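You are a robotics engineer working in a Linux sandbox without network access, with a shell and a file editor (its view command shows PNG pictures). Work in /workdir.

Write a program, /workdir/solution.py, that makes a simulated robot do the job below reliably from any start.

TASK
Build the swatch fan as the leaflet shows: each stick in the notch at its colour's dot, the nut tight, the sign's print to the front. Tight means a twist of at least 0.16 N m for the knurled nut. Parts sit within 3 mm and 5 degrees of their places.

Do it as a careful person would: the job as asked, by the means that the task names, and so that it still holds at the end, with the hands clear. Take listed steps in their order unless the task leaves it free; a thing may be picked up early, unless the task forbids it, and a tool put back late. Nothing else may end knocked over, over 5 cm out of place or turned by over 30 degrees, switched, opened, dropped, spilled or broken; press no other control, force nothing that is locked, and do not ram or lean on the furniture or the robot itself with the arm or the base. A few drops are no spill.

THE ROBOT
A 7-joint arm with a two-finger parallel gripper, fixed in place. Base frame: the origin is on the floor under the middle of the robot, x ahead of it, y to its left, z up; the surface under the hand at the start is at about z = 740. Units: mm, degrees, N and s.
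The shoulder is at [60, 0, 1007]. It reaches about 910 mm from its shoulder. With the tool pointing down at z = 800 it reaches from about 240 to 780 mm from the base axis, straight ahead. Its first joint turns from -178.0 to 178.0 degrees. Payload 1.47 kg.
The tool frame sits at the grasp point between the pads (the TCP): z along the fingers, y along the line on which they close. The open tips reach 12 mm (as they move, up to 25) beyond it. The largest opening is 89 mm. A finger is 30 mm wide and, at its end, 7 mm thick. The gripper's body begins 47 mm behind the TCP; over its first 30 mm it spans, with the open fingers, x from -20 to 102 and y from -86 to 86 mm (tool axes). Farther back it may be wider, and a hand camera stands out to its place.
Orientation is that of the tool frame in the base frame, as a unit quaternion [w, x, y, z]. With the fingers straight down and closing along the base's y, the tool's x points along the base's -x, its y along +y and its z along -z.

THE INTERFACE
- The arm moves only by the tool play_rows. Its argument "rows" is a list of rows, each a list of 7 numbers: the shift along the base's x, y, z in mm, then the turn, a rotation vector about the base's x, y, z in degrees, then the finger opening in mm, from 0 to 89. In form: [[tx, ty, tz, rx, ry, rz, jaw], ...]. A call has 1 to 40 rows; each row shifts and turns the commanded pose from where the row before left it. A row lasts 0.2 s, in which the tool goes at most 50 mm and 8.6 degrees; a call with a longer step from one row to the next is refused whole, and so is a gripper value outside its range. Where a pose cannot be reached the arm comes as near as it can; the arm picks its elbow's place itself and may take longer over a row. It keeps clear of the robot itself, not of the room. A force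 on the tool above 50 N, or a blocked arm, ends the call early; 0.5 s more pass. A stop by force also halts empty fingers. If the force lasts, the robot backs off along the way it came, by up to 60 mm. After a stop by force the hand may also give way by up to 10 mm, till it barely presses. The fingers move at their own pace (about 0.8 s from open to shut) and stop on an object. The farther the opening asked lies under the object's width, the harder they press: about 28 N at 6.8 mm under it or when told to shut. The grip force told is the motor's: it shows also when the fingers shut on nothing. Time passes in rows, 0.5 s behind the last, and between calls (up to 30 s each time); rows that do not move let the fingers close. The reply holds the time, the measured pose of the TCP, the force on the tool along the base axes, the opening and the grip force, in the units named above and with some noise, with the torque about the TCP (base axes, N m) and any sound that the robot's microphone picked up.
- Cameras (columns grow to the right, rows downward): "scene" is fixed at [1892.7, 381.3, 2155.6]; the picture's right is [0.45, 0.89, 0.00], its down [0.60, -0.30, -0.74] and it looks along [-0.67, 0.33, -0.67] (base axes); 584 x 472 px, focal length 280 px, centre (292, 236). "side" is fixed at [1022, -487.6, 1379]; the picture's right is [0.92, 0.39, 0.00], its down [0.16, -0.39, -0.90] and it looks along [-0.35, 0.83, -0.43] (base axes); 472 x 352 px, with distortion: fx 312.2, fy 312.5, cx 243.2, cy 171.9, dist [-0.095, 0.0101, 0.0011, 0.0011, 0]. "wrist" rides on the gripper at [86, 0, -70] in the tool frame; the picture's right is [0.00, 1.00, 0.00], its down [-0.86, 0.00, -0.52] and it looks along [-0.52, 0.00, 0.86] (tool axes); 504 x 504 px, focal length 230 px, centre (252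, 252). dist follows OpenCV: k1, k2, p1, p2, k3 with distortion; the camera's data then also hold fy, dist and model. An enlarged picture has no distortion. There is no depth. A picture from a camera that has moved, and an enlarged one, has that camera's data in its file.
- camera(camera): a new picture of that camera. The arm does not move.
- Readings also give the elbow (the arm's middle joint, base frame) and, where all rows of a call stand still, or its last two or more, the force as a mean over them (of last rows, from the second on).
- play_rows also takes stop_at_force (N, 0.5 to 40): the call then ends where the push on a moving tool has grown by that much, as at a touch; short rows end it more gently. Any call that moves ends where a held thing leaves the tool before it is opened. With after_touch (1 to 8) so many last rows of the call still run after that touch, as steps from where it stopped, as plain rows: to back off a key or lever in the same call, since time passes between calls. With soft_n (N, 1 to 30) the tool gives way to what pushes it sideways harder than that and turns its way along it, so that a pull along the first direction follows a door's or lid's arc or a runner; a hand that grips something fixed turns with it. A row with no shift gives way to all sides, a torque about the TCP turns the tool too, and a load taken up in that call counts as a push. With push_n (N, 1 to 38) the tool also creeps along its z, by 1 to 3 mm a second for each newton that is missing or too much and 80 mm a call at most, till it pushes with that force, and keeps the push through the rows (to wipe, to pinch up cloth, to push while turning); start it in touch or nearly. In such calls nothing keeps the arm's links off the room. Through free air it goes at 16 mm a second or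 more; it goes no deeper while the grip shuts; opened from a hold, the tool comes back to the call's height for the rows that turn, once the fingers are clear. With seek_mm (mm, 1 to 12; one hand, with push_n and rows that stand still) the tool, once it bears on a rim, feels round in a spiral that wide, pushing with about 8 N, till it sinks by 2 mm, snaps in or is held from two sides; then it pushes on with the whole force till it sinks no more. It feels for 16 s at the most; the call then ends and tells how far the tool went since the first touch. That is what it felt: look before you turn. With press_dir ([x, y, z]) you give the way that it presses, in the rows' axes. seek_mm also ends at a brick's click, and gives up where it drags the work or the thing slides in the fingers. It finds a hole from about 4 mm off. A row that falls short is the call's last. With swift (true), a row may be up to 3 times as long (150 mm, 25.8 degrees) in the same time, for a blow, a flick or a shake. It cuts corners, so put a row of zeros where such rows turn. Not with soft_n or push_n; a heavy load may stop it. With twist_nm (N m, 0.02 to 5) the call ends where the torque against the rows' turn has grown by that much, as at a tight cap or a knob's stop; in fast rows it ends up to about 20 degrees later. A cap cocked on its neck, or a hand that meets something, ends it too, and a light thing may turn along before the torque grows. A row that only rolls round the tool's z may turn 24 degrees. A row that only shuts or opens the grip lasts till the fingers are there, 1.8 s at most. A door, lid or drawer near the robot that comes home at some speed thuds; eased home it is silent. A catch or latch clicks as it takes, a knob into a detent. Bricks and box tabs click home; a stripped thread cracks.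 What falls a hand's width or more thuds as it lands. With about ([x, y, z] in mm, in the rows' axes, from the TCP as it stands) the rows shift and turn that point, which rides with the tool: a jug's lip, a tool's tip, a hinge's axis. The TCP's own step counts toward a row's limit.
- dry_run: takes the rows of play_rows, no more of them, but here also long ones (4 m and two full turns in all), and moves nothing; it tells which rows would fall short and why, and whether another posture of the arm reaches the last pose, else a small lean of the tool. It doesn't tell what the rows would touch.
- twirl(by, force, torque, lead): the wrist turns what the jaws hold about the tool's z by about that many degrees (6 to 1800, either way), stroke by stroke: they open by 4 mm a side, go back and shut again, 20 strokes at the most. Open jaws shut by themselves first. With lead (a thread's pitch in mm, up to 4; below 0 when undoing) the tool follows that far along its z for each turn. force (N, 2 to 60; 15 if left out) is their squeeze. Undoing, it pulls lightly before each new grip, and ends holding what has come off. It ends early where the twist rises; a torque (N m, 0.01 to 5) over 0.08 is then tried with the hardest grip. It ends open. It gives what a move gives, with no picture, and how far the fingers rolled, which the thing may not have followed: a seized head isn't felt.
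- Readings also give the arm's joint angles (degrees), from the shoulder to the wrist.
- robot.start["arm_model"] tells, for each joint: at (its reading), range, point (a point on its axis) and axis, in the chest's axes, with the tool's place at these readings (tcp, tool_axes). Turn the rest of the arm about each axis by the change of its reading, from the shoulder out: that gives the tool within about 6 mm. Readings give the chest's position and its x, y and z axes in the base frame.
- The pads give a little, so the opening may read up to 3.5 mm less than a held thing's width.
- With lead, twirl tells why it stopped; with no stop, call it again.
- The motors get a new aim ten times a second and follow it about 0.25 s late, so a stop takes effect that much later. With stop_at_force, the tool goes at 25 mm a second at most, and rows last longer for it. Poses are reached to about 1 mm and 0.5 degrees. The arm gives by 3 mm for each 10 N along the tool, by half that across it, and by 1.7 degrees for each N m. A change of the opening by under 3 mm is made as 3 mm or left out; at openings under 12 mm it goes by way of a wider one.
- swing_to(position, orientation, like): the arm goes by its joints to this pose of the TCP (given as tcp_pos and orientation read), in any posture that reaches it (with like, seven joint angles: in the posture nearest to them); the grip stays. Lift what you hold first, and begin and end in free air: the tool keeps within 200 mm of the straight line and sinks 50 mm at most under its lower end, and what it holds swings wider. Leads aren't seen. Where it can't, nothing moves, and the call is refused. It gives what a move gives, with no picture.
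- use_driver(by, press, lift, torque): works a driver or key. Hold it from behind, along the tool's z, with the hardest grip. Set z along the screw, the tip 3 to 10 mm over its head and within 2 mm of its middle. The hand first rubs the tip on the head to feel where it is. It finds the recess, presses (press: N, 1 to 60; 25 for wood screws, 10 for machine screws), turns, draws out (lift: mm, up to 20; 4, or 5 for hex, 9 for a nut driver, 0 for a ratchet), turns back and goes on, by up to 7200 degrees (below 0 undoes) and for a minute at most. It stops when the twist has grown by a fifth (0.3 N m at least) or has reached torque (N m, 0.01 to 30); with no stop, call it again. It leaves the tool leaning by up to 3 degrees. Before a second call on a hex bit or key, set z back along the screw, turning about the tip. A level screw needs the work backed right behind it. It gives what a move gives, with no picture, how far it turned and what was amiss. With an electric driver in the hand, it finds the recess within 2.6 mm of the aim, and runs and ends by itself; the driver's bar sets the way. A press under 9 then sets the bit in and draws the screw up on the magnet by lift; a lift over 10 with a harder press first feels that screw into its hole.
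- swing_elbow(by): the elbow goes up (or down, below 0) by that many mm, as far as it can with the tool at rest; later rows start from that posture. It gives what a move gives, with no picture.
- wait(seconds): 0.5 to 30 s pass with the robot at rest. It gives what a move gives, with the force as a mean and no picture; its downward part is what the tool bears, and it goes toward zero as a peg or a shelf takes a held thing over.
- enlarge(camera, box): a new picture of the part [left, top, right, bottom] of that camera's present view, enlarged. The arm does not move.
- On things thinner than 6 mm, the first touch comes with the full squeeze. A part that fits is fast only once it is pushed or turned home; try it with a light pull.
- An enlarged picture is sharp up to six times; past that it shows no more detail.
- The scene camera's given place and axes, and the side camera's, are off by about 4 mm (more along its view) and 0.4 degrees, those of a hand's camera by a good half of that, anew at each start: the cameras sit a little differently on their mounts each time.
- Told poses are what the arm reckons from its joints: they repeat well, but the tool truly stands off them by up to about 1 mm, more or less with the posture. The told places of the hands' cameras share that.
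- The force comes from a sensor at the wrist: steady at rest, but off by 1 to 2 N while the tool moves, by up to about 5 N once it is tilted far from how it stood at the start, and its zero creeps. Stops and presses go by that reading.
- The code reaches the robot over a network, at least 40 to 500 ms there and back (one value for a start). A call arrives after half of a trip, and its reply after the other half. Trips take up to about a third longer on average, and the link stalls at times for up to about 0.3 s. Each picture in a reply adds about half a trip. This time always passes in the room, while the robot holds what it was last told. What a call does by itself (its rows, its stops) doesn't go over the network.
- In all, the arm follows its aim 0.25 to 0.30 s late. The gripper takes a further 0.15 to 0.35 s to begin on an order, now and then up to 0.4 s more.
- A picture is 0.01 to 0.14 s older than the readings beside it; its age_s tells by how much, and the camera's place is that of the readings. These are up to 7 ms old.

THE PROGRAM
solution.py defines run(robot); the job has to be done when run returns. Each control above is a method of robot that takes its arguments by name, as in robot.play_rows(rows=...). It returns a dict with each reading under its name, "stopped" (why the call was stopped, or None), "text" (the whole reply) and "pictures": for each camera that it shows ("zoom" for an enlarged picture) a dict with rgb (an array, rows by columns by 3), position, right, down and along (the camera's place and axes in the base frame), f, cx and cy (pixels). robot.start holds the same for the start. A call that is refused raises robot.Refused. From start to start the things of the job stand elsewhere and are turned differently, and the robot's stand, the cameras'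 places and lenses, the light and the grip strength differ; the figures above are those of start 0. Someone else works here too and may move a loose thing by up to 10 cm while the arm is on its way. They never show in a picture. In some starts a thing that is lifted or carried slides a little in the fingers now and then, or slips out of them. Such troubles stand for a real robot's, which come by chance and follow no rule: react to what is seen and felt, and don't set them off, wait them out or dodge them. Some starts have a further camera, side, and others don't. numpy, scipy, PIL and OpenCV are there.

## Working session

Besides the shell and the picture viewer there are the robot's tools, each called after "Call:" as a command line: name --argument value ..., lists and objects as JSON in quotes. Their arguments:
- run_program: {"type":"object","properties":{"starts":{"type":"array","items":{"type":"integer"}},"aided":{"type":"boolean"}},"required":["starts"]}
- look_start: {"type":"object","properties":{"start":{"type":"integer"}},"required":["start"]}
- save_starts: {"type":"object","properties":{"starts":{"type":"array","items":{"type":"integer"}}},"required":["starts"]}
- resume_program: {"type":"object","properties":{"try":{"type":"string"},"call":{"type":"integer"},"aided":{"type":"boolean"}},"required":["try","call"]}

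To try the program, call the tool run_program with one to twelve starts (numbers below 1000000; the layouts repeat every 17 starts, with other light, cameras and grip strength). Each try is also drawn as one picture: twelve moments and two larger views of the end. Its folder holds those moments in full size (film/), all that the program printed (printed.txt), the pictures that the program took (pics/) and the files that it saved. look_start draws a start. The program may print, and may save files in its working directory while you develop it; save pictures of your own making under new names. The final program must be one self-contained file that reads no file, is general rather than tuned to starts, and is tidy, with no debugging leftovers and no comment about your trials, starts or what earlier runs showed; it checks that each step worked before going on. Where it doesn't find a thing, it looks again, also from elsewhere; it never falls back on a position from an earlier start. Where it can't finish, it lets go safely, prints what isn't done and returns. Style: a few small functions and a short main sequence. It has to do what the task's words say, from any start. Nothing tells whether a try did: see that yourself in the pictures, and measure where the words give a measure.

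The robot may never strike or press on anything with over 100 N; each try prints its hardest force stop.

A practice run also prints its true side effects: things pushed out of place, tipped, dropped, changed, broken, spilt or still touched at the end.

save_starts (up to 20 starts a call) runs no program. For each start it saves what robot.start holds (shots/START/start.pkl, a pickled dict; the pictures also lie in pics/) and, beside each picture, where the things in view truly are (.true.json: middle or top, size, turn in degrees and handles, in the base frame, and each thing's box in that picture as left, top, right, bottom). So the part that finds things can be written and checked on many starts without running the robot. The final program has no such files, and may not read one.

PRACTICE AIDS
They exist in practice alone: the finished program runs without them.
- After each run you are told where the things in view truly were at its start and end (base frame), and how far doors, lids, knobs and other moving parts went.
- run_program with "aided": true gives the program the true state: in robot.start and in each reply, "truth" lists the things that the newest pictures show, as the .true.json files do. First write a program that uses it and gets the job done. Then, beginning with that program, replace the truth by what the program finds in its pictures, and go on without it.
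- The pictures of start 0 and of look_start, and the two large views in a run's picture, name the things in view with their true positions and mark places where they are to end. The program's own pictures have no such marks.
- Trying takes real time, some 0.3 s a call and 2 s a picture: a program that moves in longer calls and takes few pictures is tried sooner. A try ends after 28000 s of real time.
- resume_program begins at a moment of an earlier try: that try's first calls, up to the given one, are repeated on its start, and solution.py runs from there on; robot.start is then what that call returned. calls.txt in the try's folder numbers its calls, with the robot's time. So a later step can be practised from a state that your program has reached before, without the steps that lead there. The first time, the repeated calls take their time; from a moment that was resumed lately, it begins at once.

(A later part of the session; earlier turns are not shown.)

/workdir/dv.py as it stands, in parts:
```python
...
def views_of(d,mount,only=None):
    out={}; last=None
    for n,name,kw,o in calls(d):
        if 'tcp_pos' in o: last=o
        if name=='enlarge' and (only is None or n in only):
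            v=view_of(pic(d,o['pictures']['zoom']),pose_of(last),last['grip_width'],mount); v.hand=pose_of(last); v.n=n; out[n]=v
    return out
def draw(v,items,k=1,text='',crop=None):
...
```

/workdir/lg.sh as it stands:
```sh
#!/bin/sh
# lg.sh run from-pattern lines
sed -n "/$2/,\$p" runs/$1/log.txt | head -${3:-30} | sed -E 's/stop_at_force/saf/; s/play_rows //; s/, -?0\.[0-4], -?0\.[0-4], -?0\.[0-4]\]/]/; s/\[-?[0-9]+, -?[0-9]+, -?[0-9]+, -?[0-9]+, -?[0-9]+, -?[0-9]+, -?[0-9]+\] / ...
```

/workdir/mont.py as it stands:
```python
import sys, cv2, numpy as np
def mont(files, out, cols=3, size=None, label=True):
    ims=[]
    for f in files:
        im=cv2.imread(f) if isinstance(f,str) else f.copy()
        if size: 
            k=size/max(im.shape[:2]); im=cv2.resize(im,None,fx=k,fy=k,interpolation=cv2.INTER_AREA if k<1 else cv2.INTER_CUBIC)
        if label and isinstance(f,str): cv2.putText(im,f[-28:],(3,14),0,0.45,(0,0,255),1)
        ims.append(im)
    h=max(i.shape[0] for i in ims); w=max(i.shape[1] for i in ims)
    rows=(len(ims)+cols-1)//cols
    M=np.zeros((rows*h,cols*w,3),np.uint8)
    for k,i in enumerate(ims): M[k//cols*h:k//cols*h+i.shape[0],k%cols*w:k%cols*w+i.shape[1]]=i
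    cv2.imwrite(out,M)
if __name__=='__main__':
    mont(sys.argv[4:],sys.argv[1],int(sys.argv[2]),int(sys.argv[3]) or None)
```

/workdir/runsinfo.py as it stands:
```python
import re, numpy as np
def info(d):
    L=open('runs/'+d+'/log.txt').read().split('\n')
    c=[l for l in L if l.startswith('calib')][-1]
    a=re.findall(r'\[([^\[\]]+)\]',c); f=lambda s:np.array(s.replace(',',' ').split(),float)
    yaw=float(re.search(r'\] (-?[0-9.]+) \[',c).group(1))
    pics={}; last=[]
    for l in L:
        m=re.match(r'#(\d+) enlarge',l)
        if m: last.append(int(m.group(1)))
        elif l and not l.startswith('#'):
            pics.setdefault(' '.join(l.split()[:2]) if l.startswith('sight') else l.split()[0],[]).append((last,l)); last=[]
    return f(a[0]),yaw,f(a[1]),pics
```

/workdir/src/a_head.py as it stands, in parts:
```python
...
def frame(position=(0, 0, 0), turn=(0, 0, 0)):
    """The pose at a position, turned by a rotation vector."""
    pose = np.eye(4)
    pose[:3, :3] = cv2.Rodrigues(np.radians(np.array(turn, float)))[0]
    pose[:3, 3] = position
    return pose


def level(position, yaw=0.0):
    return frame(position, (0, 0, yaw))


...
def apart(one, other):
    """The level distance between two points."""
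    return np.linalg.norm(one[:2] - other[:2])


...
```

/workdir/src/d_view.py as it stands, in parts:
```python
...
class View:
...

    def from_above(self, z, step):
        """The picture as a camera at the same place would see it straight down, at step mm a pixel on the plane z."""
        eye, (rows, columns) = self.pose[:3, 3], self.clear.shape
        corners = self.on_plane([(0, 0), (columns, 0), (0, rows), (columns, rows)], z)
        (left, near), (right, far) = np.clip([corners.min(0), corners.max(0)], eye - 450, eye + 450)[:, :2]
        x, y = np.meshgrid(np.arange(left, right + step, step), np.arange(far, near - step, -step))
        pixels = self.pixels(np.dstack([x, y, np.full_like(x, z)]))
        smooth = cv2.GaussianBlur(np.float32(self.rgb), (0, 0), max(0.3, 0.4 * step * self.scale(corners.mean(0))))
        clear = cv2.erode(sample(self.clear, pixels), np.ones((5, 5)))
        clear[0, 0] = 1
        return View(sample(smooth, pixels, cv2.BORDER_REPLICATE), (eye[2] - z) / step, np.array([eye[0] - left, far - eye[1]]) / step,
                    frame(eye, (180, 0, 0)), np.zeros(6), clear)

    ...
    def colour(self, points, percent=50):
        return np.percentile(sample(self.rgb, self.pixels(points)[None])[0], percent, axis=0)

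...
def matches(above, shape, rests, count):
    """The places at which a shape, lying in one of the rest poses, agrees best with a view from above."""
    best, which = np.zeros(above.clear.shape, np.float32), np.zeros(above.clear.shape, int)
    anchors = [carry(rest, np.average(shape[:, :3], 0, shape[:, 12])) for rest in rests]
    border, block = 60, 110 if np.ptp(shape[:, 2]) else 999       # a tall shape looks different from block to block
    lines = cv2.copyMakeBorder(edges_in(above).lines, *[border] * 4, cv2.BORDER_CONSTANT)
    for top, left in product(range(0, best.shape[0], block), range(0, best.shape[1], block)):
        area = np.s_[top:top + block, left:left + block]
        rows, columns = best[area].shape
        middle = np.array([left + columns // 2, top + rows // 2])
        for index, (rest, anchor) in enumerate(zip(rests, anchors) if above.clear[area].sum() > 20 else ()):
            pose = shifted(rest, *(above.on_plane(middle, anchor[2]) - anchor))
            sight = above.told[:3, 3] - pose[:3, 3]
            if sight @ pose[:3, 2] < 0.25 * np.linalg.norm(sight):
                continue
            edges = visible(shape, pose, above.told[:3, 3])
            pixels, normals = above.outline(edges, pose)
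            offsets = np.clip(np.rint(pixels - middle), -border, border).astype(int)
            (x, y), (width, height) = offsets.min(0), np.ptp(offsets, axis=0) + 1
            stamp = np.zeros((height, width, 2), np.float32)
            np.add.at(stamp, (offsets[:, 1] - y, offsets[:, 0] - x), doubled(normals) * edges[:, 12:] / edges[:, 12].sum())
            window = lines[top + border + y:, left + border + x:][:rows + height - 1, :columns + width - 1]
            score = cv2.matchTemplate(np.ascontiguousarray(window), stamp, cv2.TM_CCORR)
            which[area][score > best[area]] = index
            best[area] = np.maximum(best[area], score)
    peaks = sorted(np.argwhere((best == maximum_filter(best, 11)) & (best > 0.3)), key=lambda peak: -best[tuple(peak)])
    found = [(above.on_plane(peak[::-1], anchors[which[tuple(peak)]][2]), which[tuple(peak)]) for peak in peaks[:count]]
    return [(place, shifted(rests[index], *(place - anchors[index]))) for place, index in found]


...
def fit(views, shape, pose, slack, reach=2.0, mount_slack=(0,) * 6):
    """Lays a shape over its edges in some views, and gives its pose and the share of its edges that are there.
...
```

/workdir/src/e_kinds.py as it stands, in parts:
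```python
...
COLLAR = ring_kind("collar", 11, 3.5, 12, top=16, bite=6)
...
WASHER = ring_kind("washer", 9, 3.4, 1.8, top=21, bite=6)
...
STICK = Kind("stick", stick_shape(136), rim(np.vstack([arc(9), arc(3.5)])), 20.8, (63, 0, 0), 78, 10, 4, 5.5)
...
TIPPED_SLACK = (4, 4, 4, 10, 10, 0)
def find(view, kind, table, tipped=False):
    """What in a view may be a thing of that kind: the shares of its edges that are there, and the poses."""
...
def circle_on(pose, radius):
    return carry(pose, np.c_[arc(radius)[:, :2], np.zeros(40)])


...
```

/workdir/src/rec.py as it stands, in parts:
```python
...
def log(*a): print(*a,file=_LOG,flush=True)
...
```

View /workdir/v/a.png

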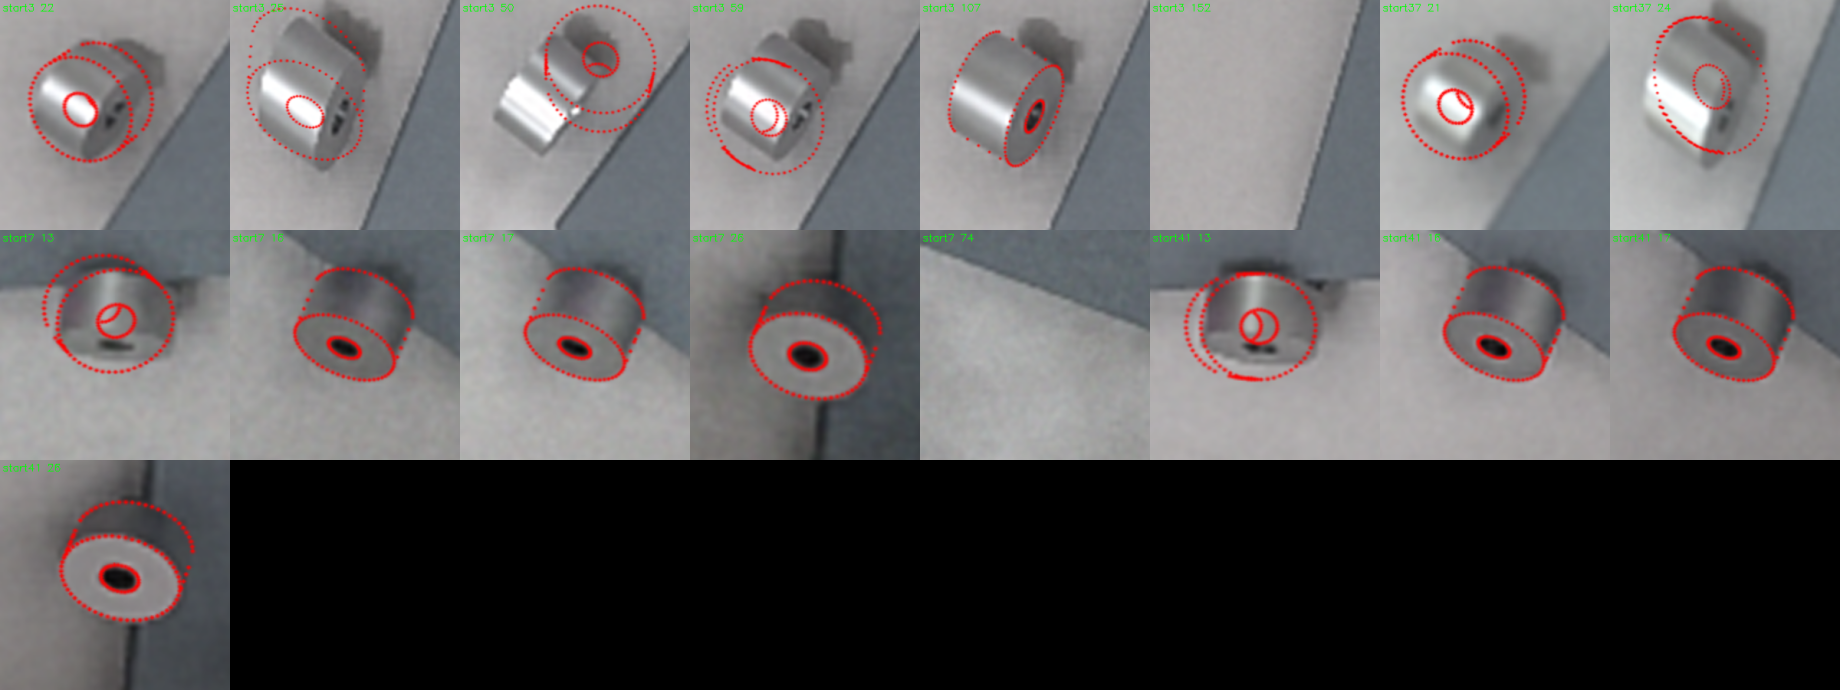

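```bash
cd /workdir && python - <<'E'
def sub(f,a,b):
    s=open('src/'+f).read(); assert s.count(a)==1,(f,a,s.count(a)); open('src/'+f,'w').write(s.replace(a,b))
sub('d_view.py','''            sight = above.told[:3, 3] - pose[:3, 3]
            if sight @ pose[:3, 2] < 0.25 * np.linalg.norm(sight):
                continue
''','''            if above.facing(pose) < 0.02:
                continue
''')
sub('d_view.py','''    def from_above(self''','''    def facing(self, pose):
        """The cosine between a thing's z axis and its way to the camera."""
        sight = self.pose[:3, 3] - pose[:3, 3]
        return sight @ pose[:3, 2] / np.linalg.norm(sight)

    def from_above(self''')
E
python t26.py; cat > t27.py <<'E'
from dv import *
from runsinfo import info
for d,T in (('013_start3',None),('016_start37',None),('013_start7',7),('016_start41',7),('016_start43',1),('016_start49',1)):
    st,yaw,mount,pics=info(d)
    P=np.array((55.7,553.35,751.3)) if T is None else np.array((344,206,754.5))
    ov=[p for p in pics['stand'][0][0] if p<28]; vs=views_of('runs/'+d,mount,ov); res=[]; eyes=[]
    for n,v in vs.items():
        eyes+=[p for s,p in find(v,STICK,740) if s>0.6]
        above=v.from_above(756,1.0)
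        rests=[level((0,0,753),yaw)@frame(turn=(0,tilt,0)) for tilt in (25,45,67,90) for yaw in range(0,360,20)]
        for i,(pl,pose) in enumerate(matches(above,COLLAR.mark,rests,16)):
            p,s=fit([v],COLLAR.shape,pose,TIPPED_SLACK)
            face=v.colour(circle_on(p,7.2)); bore=v.colour(circle_on(p,1.2))
            res.append((round(float(s),2),n,i,p[:3,3].round().tolist(),round(float(v.facing(p)),2),round(float(np.ptp(face)/face.mean()),2),round(float(bore.mean()/face.mean()),2),apart(p[:3,3],P)<16))
    res=[r for r in sorted(res,reverse=True) if r[5]<0.25 and (r[6]<0.7 or r[4]<0.25) and not any(apart(e[:3,3],np.array(r[3]))<15 for e in eyes)]
    print(d); [print('  ',r) for r in res[:7]]
E
python t27.py
```

```text
013_start3 22 0.98 60 []
013_start3 25 1.38 60 []
013_start3 50 1.24 60 []
013_start3 59 1.27 60 []
013_start3 107 1.3 60 []
013_start3 152 1.32 60 []
016_start37 21 0.97 60 []
016_start37 24 1.37 60 []
013_start7 13 0.91 60 []
013_start7 16 1.0 60 [(12, np.float64(0.83), 37, 0.52, True), (53, np.float64(0.7), 84, 0.5, True)]
013_start7 17 1.0 60 [(54, np.float64(0.82), 38, 0.51, True)]
013_start7 26 0.87 60 [(0, np.float64(0.84), 36, 0.78, True), (1, np.float64(0.84), 74, 0.78, True)]
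013_start7 74 1.18 60 []
016_start41 13 0.91 60 []
016_start41 16 1.0 60 [(8, np.float64(0.89), 38, 0.52, True), (46, np.float64(0.76), 81, 0.52, True)]
016_start41 17 1.0 60 [(28, np.float64(0.87), 38, 0.52, True)]
016_start41 26 0.87 60 [(0, np.float64(0.87), 36, 0.76, True)]
013_start3
   (0.91, 13, 15, [368.0, 261.0, 753.0], 0.0, 0.05, 0.99, np.False_)
   (0.88, 11, 14, [761.0, 50.0, 753.0], 0.01, 0.01, 0.94, np.False_)
   (0.85, 11, 9, [719.0, 13.0, 753.0], 0.01, 0.01, 0.98, np.False_)
   (0.84, 13, 14, [358.0, 274.0, 754.0], 0.01, 0.06, 1.03, np.False_)
   (0.83, 13, 7, [339.0, 296.0, 754.0], 0.0, 0.05, 0.98, np.False_)
   (0.83, 11, 10, [753.0, 59.0, 752.0], 0.01, 0.07, 1.04, np.False_)
   (0.82, 7, 0, [633.0, 52.0, 753.0], -0.01, 0.24, 0.98, np.False_)
016_start37
   (0.88, 10, 14, [735.0, 25.0, 753.0], 0.01, 0.01, 1.0, np.False_)
   (0.88, 9, 15, [683.0, 135.0, 753.0], -0.0, 0.03, 1.01, np.False_)
   (0.87, 10, 9, [720.0, 13.0, 754.0], 0.02, 0.03, 0.99, np.False_)
   (0.85, 12, 11, [346.0, 285.0, 753.0], 0.0, 0.04, 1.01, np.False_)
   (0.83, 12, 15, [364.0, 265.0, 754.0], 0.0, 0.03, 1.02, np.False_)
   (0.83, 9, 12, [640.0, 142.0, 752.0], 0.0, 0.03, 0.98, np.False_)
   (0.82, 9, 4, [665.0, 118.0, 754.0], 0.0, 0.02, 1.02, np.False_)
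013_start7
   (0.93, 8, 0, [498.0, -461.0, 754.0], 0.0, 0.02, 1.03, np.False_)
   (0.84, 26, 1, [346.0, 201.0, 752.0], 0.78, 0.0, 0.16, np.True_)
   (0.84, 26, 0, [346.0, 201.0, 752.0], 0.78, 0.01, 0.16, np.True_)
   (0.84, 8, 3, [485.0, -449.0, 753.0], 0.0, 0.11, 1.11, np.False_)
   (0.83, 16, 12, [343.0, 205.0, 753.0], 0.52, 0.01, 0.25, np.True_)
   (0.82, 11, 10, [838.0, -157.0, 753.0], 0.0, 0.19, 1.0, np.False_)
   (0.82, 11, 8, [865.0, -144.0, 753.0], 0.0, 0.18, 0.98, np.False_)
016_start41
   (0.98, 8, 0, [500.0, -462.0, 754.0], 0.01, 0.01, 0.96, np.False_)
   (0.89, 16, 8, [343.0, 205.0, 753.0], 0.52, 0.01, 0.25, np.True_)
   (0.87, 26, 0, [346.0, 203.0, 753.0], 0.76, 0.02, 0.13, np.True_)
   (0.85, 14, 3, [416.0, -105.0, 753.0], 0.01, 0.05, 1.02, np.False_)
   (0.82, 26, 5, [451.0, 304.0, 753.0], 0.0, 0.13, 1.0, np.False_)
   (0.81, 11, 13, [843.0, -158.0, 753.0], 0.0, 0.2, 0.91, np.False_)
   (0.79, 8, 1, [429.0, -458.0, 753.0], -0.01, 0.02, 1.01, np.False_)
016_start43
   (0.98, 20, 0, [403.0, 294.0, 757.0], 0.99, 0.01, 0.08, np.False_)
   (0.97, 17, 0, [402.0, 294.0, 755.0], 0.99, 0.0, 0.17, np.False_)
   (0.95, 19, 0, [403.0, 294.0, 758.0], 0.98, 0.01, 0.07, np.False_)
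   (0.91, 16, 0, [402.0, 295.0, 759.0], 0.98, 0.0, 0.19, np.False_)
   (0.86, 26, 0, [407.0, 292.0, 753.0], 0.74, 0.05, 0.16, np.False_)
   (0.84, 5, 9, [456.0, -447.0, 753.0], 0.0, 0.08, 1.02, np.False_)
   (0.83, 10, 12, [778.0, 169.0, 752.0], -0.0, 0.07, 1.02, np.False_)
016_start49
   (0.91, 12, 8, [458.0, 342.0, 752.0], -0.0, 0.08, 1.0, np.False_)
   (0.89, 9, 11, [751.0, 34.0, 753.0], 0.0, 0.16, 1.01, np.False_)
   (0.88, 10, 4, [751.0, 34.0, 752.0], 0.0, 0.18, 1.03, np.False_)
   (0.87, 18, 5, [485.0, 338.0, 753.0], 0.0, 0.1, 0.98, np.False_)
   (0.87, 9, 9, [641.0, 118.0, 753.0], -0.01, 0.08, 1.0, np.False_)
   (0.84, 25, 12, [490.0, 335.0, 752.0], -0.01, 0.1, 1.02, np.False_)
   (0.81, 19, 11, [492.0, 343.0, 753.0], -0.0, 0.1, 0.92, np.False_)
```

```bash
cd /workdir && cp src_old2/d_view.py /tmp/dv_old.py && python - <<'E'
def sub(f,a,b):
    s=open('src/'+f).read(); assert s.count(a)==1,(f,a,s.count(a)); open('src/'+f,'w').write(s.replace(a,b))
sub('d_view.py','''            if above.facing(pose) < 0.02:
                continue
''','''            sight = above.told[:3, 3] - pose[:3, 3]
            if sight @ pose[:3, 2] < 0.25 * np.linalg.norm(sight):
                continue
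''')
sub('d_view.py','''    def facing(self, pose):
        """The cosine between a thing's z axis and its way to the camera."""
        sight = self.pose[:3, 3] - pose[:3, 3]
        return sight @ pose[:3, 2] / np.linalg.norm(sight)

''','')
E
./lg.sh 016_start49 '== the nut' 22; grep -h 'sight nut' runs/01[456]*/log.txt | cut -c1-120; grep -A3 -h 'sight nut' runs/016_start34/log.txt | tail -1 | cut -c1-10;  for d in runs/016_start{34,38,41,43,44,49}; do grep -A6 'sight nut' $d/log.txt | grep "17.8" | head -1 | sed -E 's/.*(w [0-9.]+ [0-9.]+).*/\1/'; done
cat > t28.py <<'E'
from dv import *
from runsinfo import info
ims=[]
for s in (41,43,44,34,38,49):
    d=f'016_start{s}'; st,yaw,mount,pics=info(d)
    n=pics['seated'][14][0][-1]; print(pics['seated'][14][1])
    v=views_of('runs/'+d,mount,[n])[n]
    seat=level(st+(0,0,66.8),yaw)
    p,sh=fit([v],WASHER.shape,seat,(1,1,1,1,1,0),1.5)
    ims.append(draw(v,[(WASHER.shape,p)],1,f'{s} {sh:.2f}'))
mont(ims,'v/a.png',3)
E
python t28.py
```

```text
== the nut
guess 0.88 [591.62   3.93 767.18] 0 True
#419 757.3s swing_to {} [592.1, 4.3, 876.1] F [-1.1, 0.6, 0.2] w 25.2 0.1 
#420 758.9s {(2, [0.0, 0.0, 0.0], 37.8)} [592.0, 4.4, 876.0] F [-1.2, 0.4, 0.4] w 38.1 0.0 
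#421 pic
sight nut None [591.63   3.92 760.18] [(0.84, array([592.13,   3.67, 763.32]), -0.0, 1)]
#422 763.2s {(15, [0.2, -0.7, -73.5], 37.8), 'saf': 5} [591.4, 3.8, 802.0] F [-0.5, 0.4, 0.5] w 38.1 0.0 
#423 767.0s {(15, [0.8, -0.1, -23.5], 37.8), 'saf': 3} [592.9, 3.9, 778.3] F [-0.8, -0.1, 0.4] w 38.1 0.1 
#424 768.8s {(2, [0.0, 0.0, 0.0], 17.8)} [592.9, 3.9, 778.3] F [-0.8, 0.3, 0.2] w 18.1 0.1 
#425 770.4s {(2, [0.0, 0.0, 0.0], 37.8)} [592.9, 3.9, 778.3] F [-0.9, 0.4, 0.1] w 38.1 0.1 
TROUBLE the nut the fingers missed it
#426 772.0s {(4, [0.0, 0.0, 117.4], 37.8)} [592.5, 4.2, 895.2] F [-0.8, 0.6, -0.2] w 38.1 0.0 
#427 773.0s {(1, [0.0, 0.0, 20.3], 37.8)} [593.0, 3.7, 915.2] F [-0.8, 0.5, -0.2] w 38.1 0.0 
#428 774.8s {(2, [0.0, 0.0, 0.0], 0.0)} [593.2, 3.8, 916.0] F [-0.5, 0.3, 0.3] w 0.0 17.9 
#429 778.1s swing_to {} [511.7, 3.0, 990.7] F [-0.6, 0.8, 0.0] w 0.0 17.1 
#430 pic
guess 0.84 [661.85 -20.75 766.57] 0 True
#431 782.0s swing_to {} [661.3, -20.6, 875.7] F [-0.8, 0.0, 0.2] w 0.0 17.2 
#432 784.0s {(2, [0.0, 0.0, 0.0], 37.8)} [661.4, -20.3, 876.2] F [-0.7, 0.3, 0.2] w 38.1 0.0 
#433 pic
sight nut None [661.85 -20.74 759.57] [(0.81, array([662.7 , -21.25, 763.49]), -0.0, 0)]
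#434 788.3s {(15, [1.3, -0.9, -73.5], 37.8), 'saf': 5} [663.5, -22.1, 802.4] F [-0.5, 0.3, 0.2] w 38.1 0.1 
sight nut None [652.39  57.64 754.87] [(0.87, array([652.32,  57.21, 761.8 ]), -0.0, 0)]
sight nut None [507.99 127.75 755.43] [(0.83, array([508.08, 128.34, 762.19]), -0.0, 0)]
sight nut None [509.02 127.06 754.53] [(0.81, array([509.12, 127.71, 762.3 ]), -0.0, 0)]
sight nut None [518.71 175.68 751.87] [(0.9, array([519.6 , 177.26, 760.16]), -40.2, 2), (0.89, array([519.6 , 177.27, 7
sight nut None [526.08 100.18 755.48] [(0.82, array([527.1 ,  99.68, 762.98]), 0.0, 0)]
sight nut None [589.09  88.97 757.08] [(0.87, array([589.73,  88.15, 762.69]), -0.0, 0)]
sight nut None [ 435.1  -191.97  754.83] [(0.87, array([ 435.68, -192.18,  762.61]), 0.0, 0)]
sight nut None [ 381.82 -248.47  755.31] [(0.84, array([ 382.46, -247.06,  762.26]), -0.0, 0)]
sight nut None [ 394.09 -328.29  756.72] [(0.9, array([ 394.45, -328.11,  761.25]), -0.0, 2), (0.9, array([ 394.45, -328
sight nut None [490.04 133.53 755.47] [(0.82, array([489.14, 133.21, 762.59]), 0.0, 0)]
sight nut None [591.63   3.92 760.18] [(0.84, array([592.13,   3.67, 763.32]), -0.0, 1)]
sight nut None [661.85 -20.74 759.57] [(0.81, array([662.7 , -21.25, 763.49]), -0.0, 0)]
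#382 711.8
w 25.6 22.3
w 24.1 16.5
w 23.9 16.5
w 23.9 21.3
w 25.6 18.8
w 18.1 0.1
  seated 0.36 [ 0.08 -0.57 -0.33] [-0.05  0.05 -0.  ] False
  seated 0.42 [ 0.07  0.08 -0.36] [0.07 0.2  0.  ] False
  seated 0.52 [-0.59 -0.64 -0.58] [-0.46  0.02  0.  ] False
  seated 0.64 [ 0.17 -0.66 -0.61] [-0.48  0.68 -0.  ] False
  seated 0.64 [-0.25 -0.69 -1.15] [-0.36  0.87 -0.  ] False
  seated 0.61 [ 0.2  -0.85 -0.59] [-0.57  0.09 -0.  ] False
```

View /workdir/v/a.png

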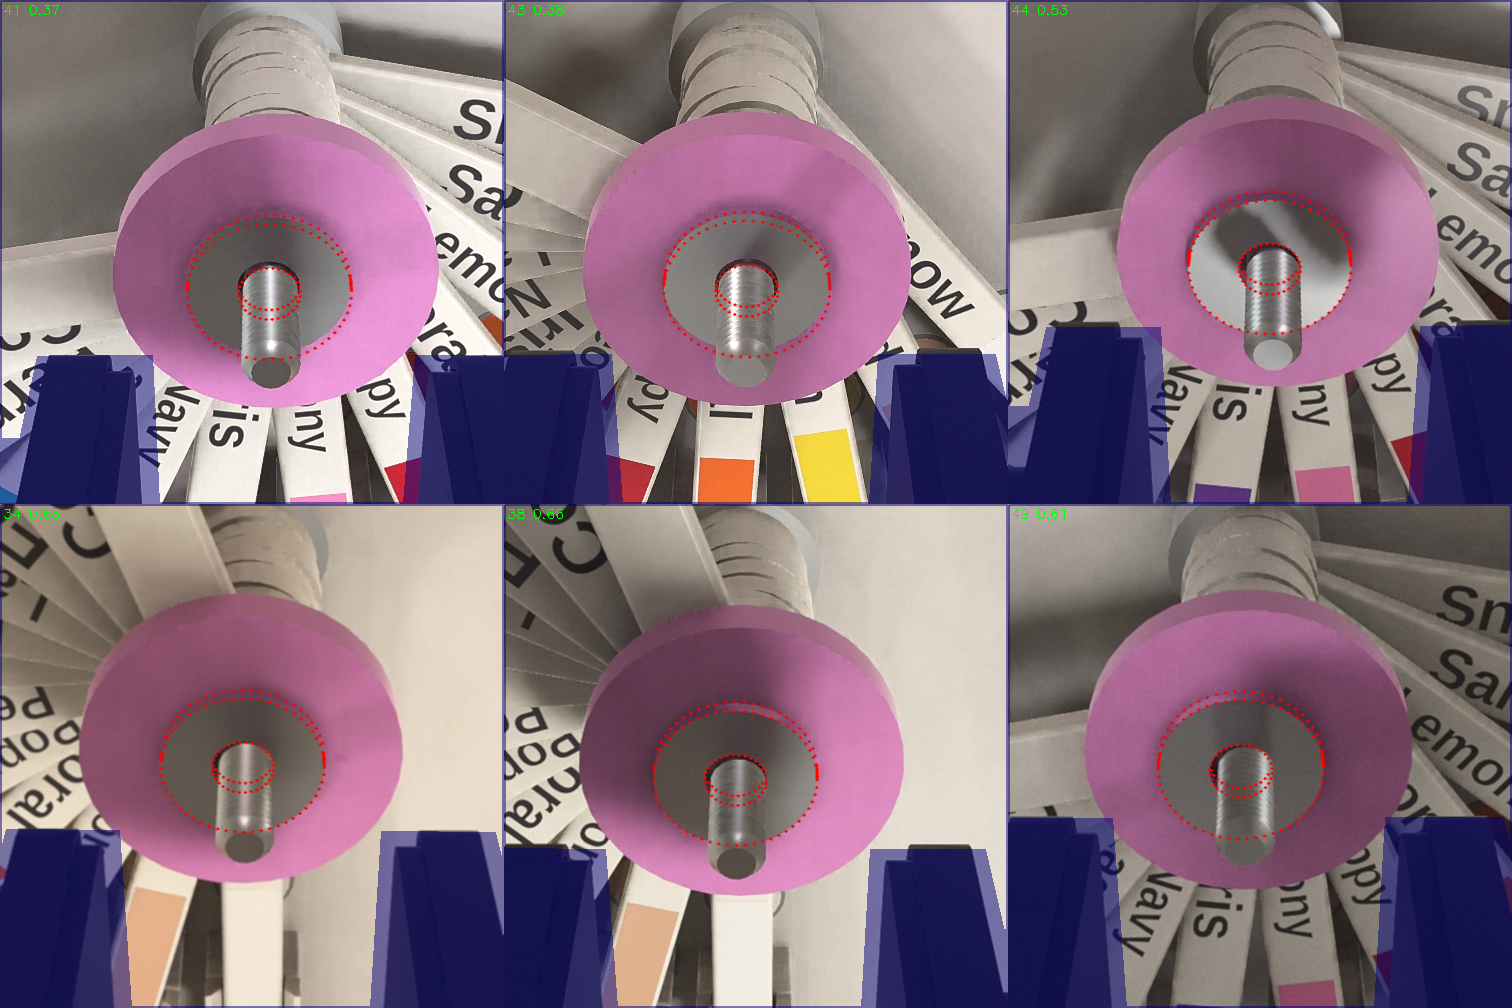

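```bash
cd /workdir && grep -v '^#' runs/014_start25/log.txt | sed -n '/== the red/,$p' | head -12 | cut -c1-150; grep -n -B1 'sight stick 4' runs/014_start25/log.txt | grep enlarge | head; python - <<'E'
from mont import mont
import re
L=open('runs/014_start25/log.txt').read().split('\n')
ns=[int(L[i-1].split()[0][1:]) for i,l in enumerate(L) if l.startswith('sight stick 4')]
mont([f'runs/014_start25/p{n:04d}_zoom.png' for n in ns[:3]],'v/a.png',3,660)
E
```

```text
== the red stick
guess 0.9 [641.   108.69 767.65] 0 True
sight stick 4 [694.89 141.33 767.27] [(0.87, array([642.58, 109.76, 762.79]), 31.1, 1)]
TROUBLE the red stick the fingers missed it
guess 0.46 [277.47 683.81 753.51] 0 True
sight stick 4 [231.74 640.48 754.02] []
guess 0.45 [640.42 118.69 759.4 ] 0 True
sight stick 4 [695.2  149.8  759.26] []
TROUBLE the red stick it is not to be found within reach
TROUBLE the red stick it is not to be found within reach
guess 0.6 [638.19 117.33 762.8 ] 1 True
sight stick 4 [692.34 149.52 762.49] []
297-#225 enlarge {'box': [141, 104, 361, 324]}
313-#238 enlarge {'box': [147, 106, 355, 314]}
381-#304 enlarge {'box': [146, 106, 358, 318]}
508-#427 enlarge {'box': [145, 105, 360, 320]}
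```

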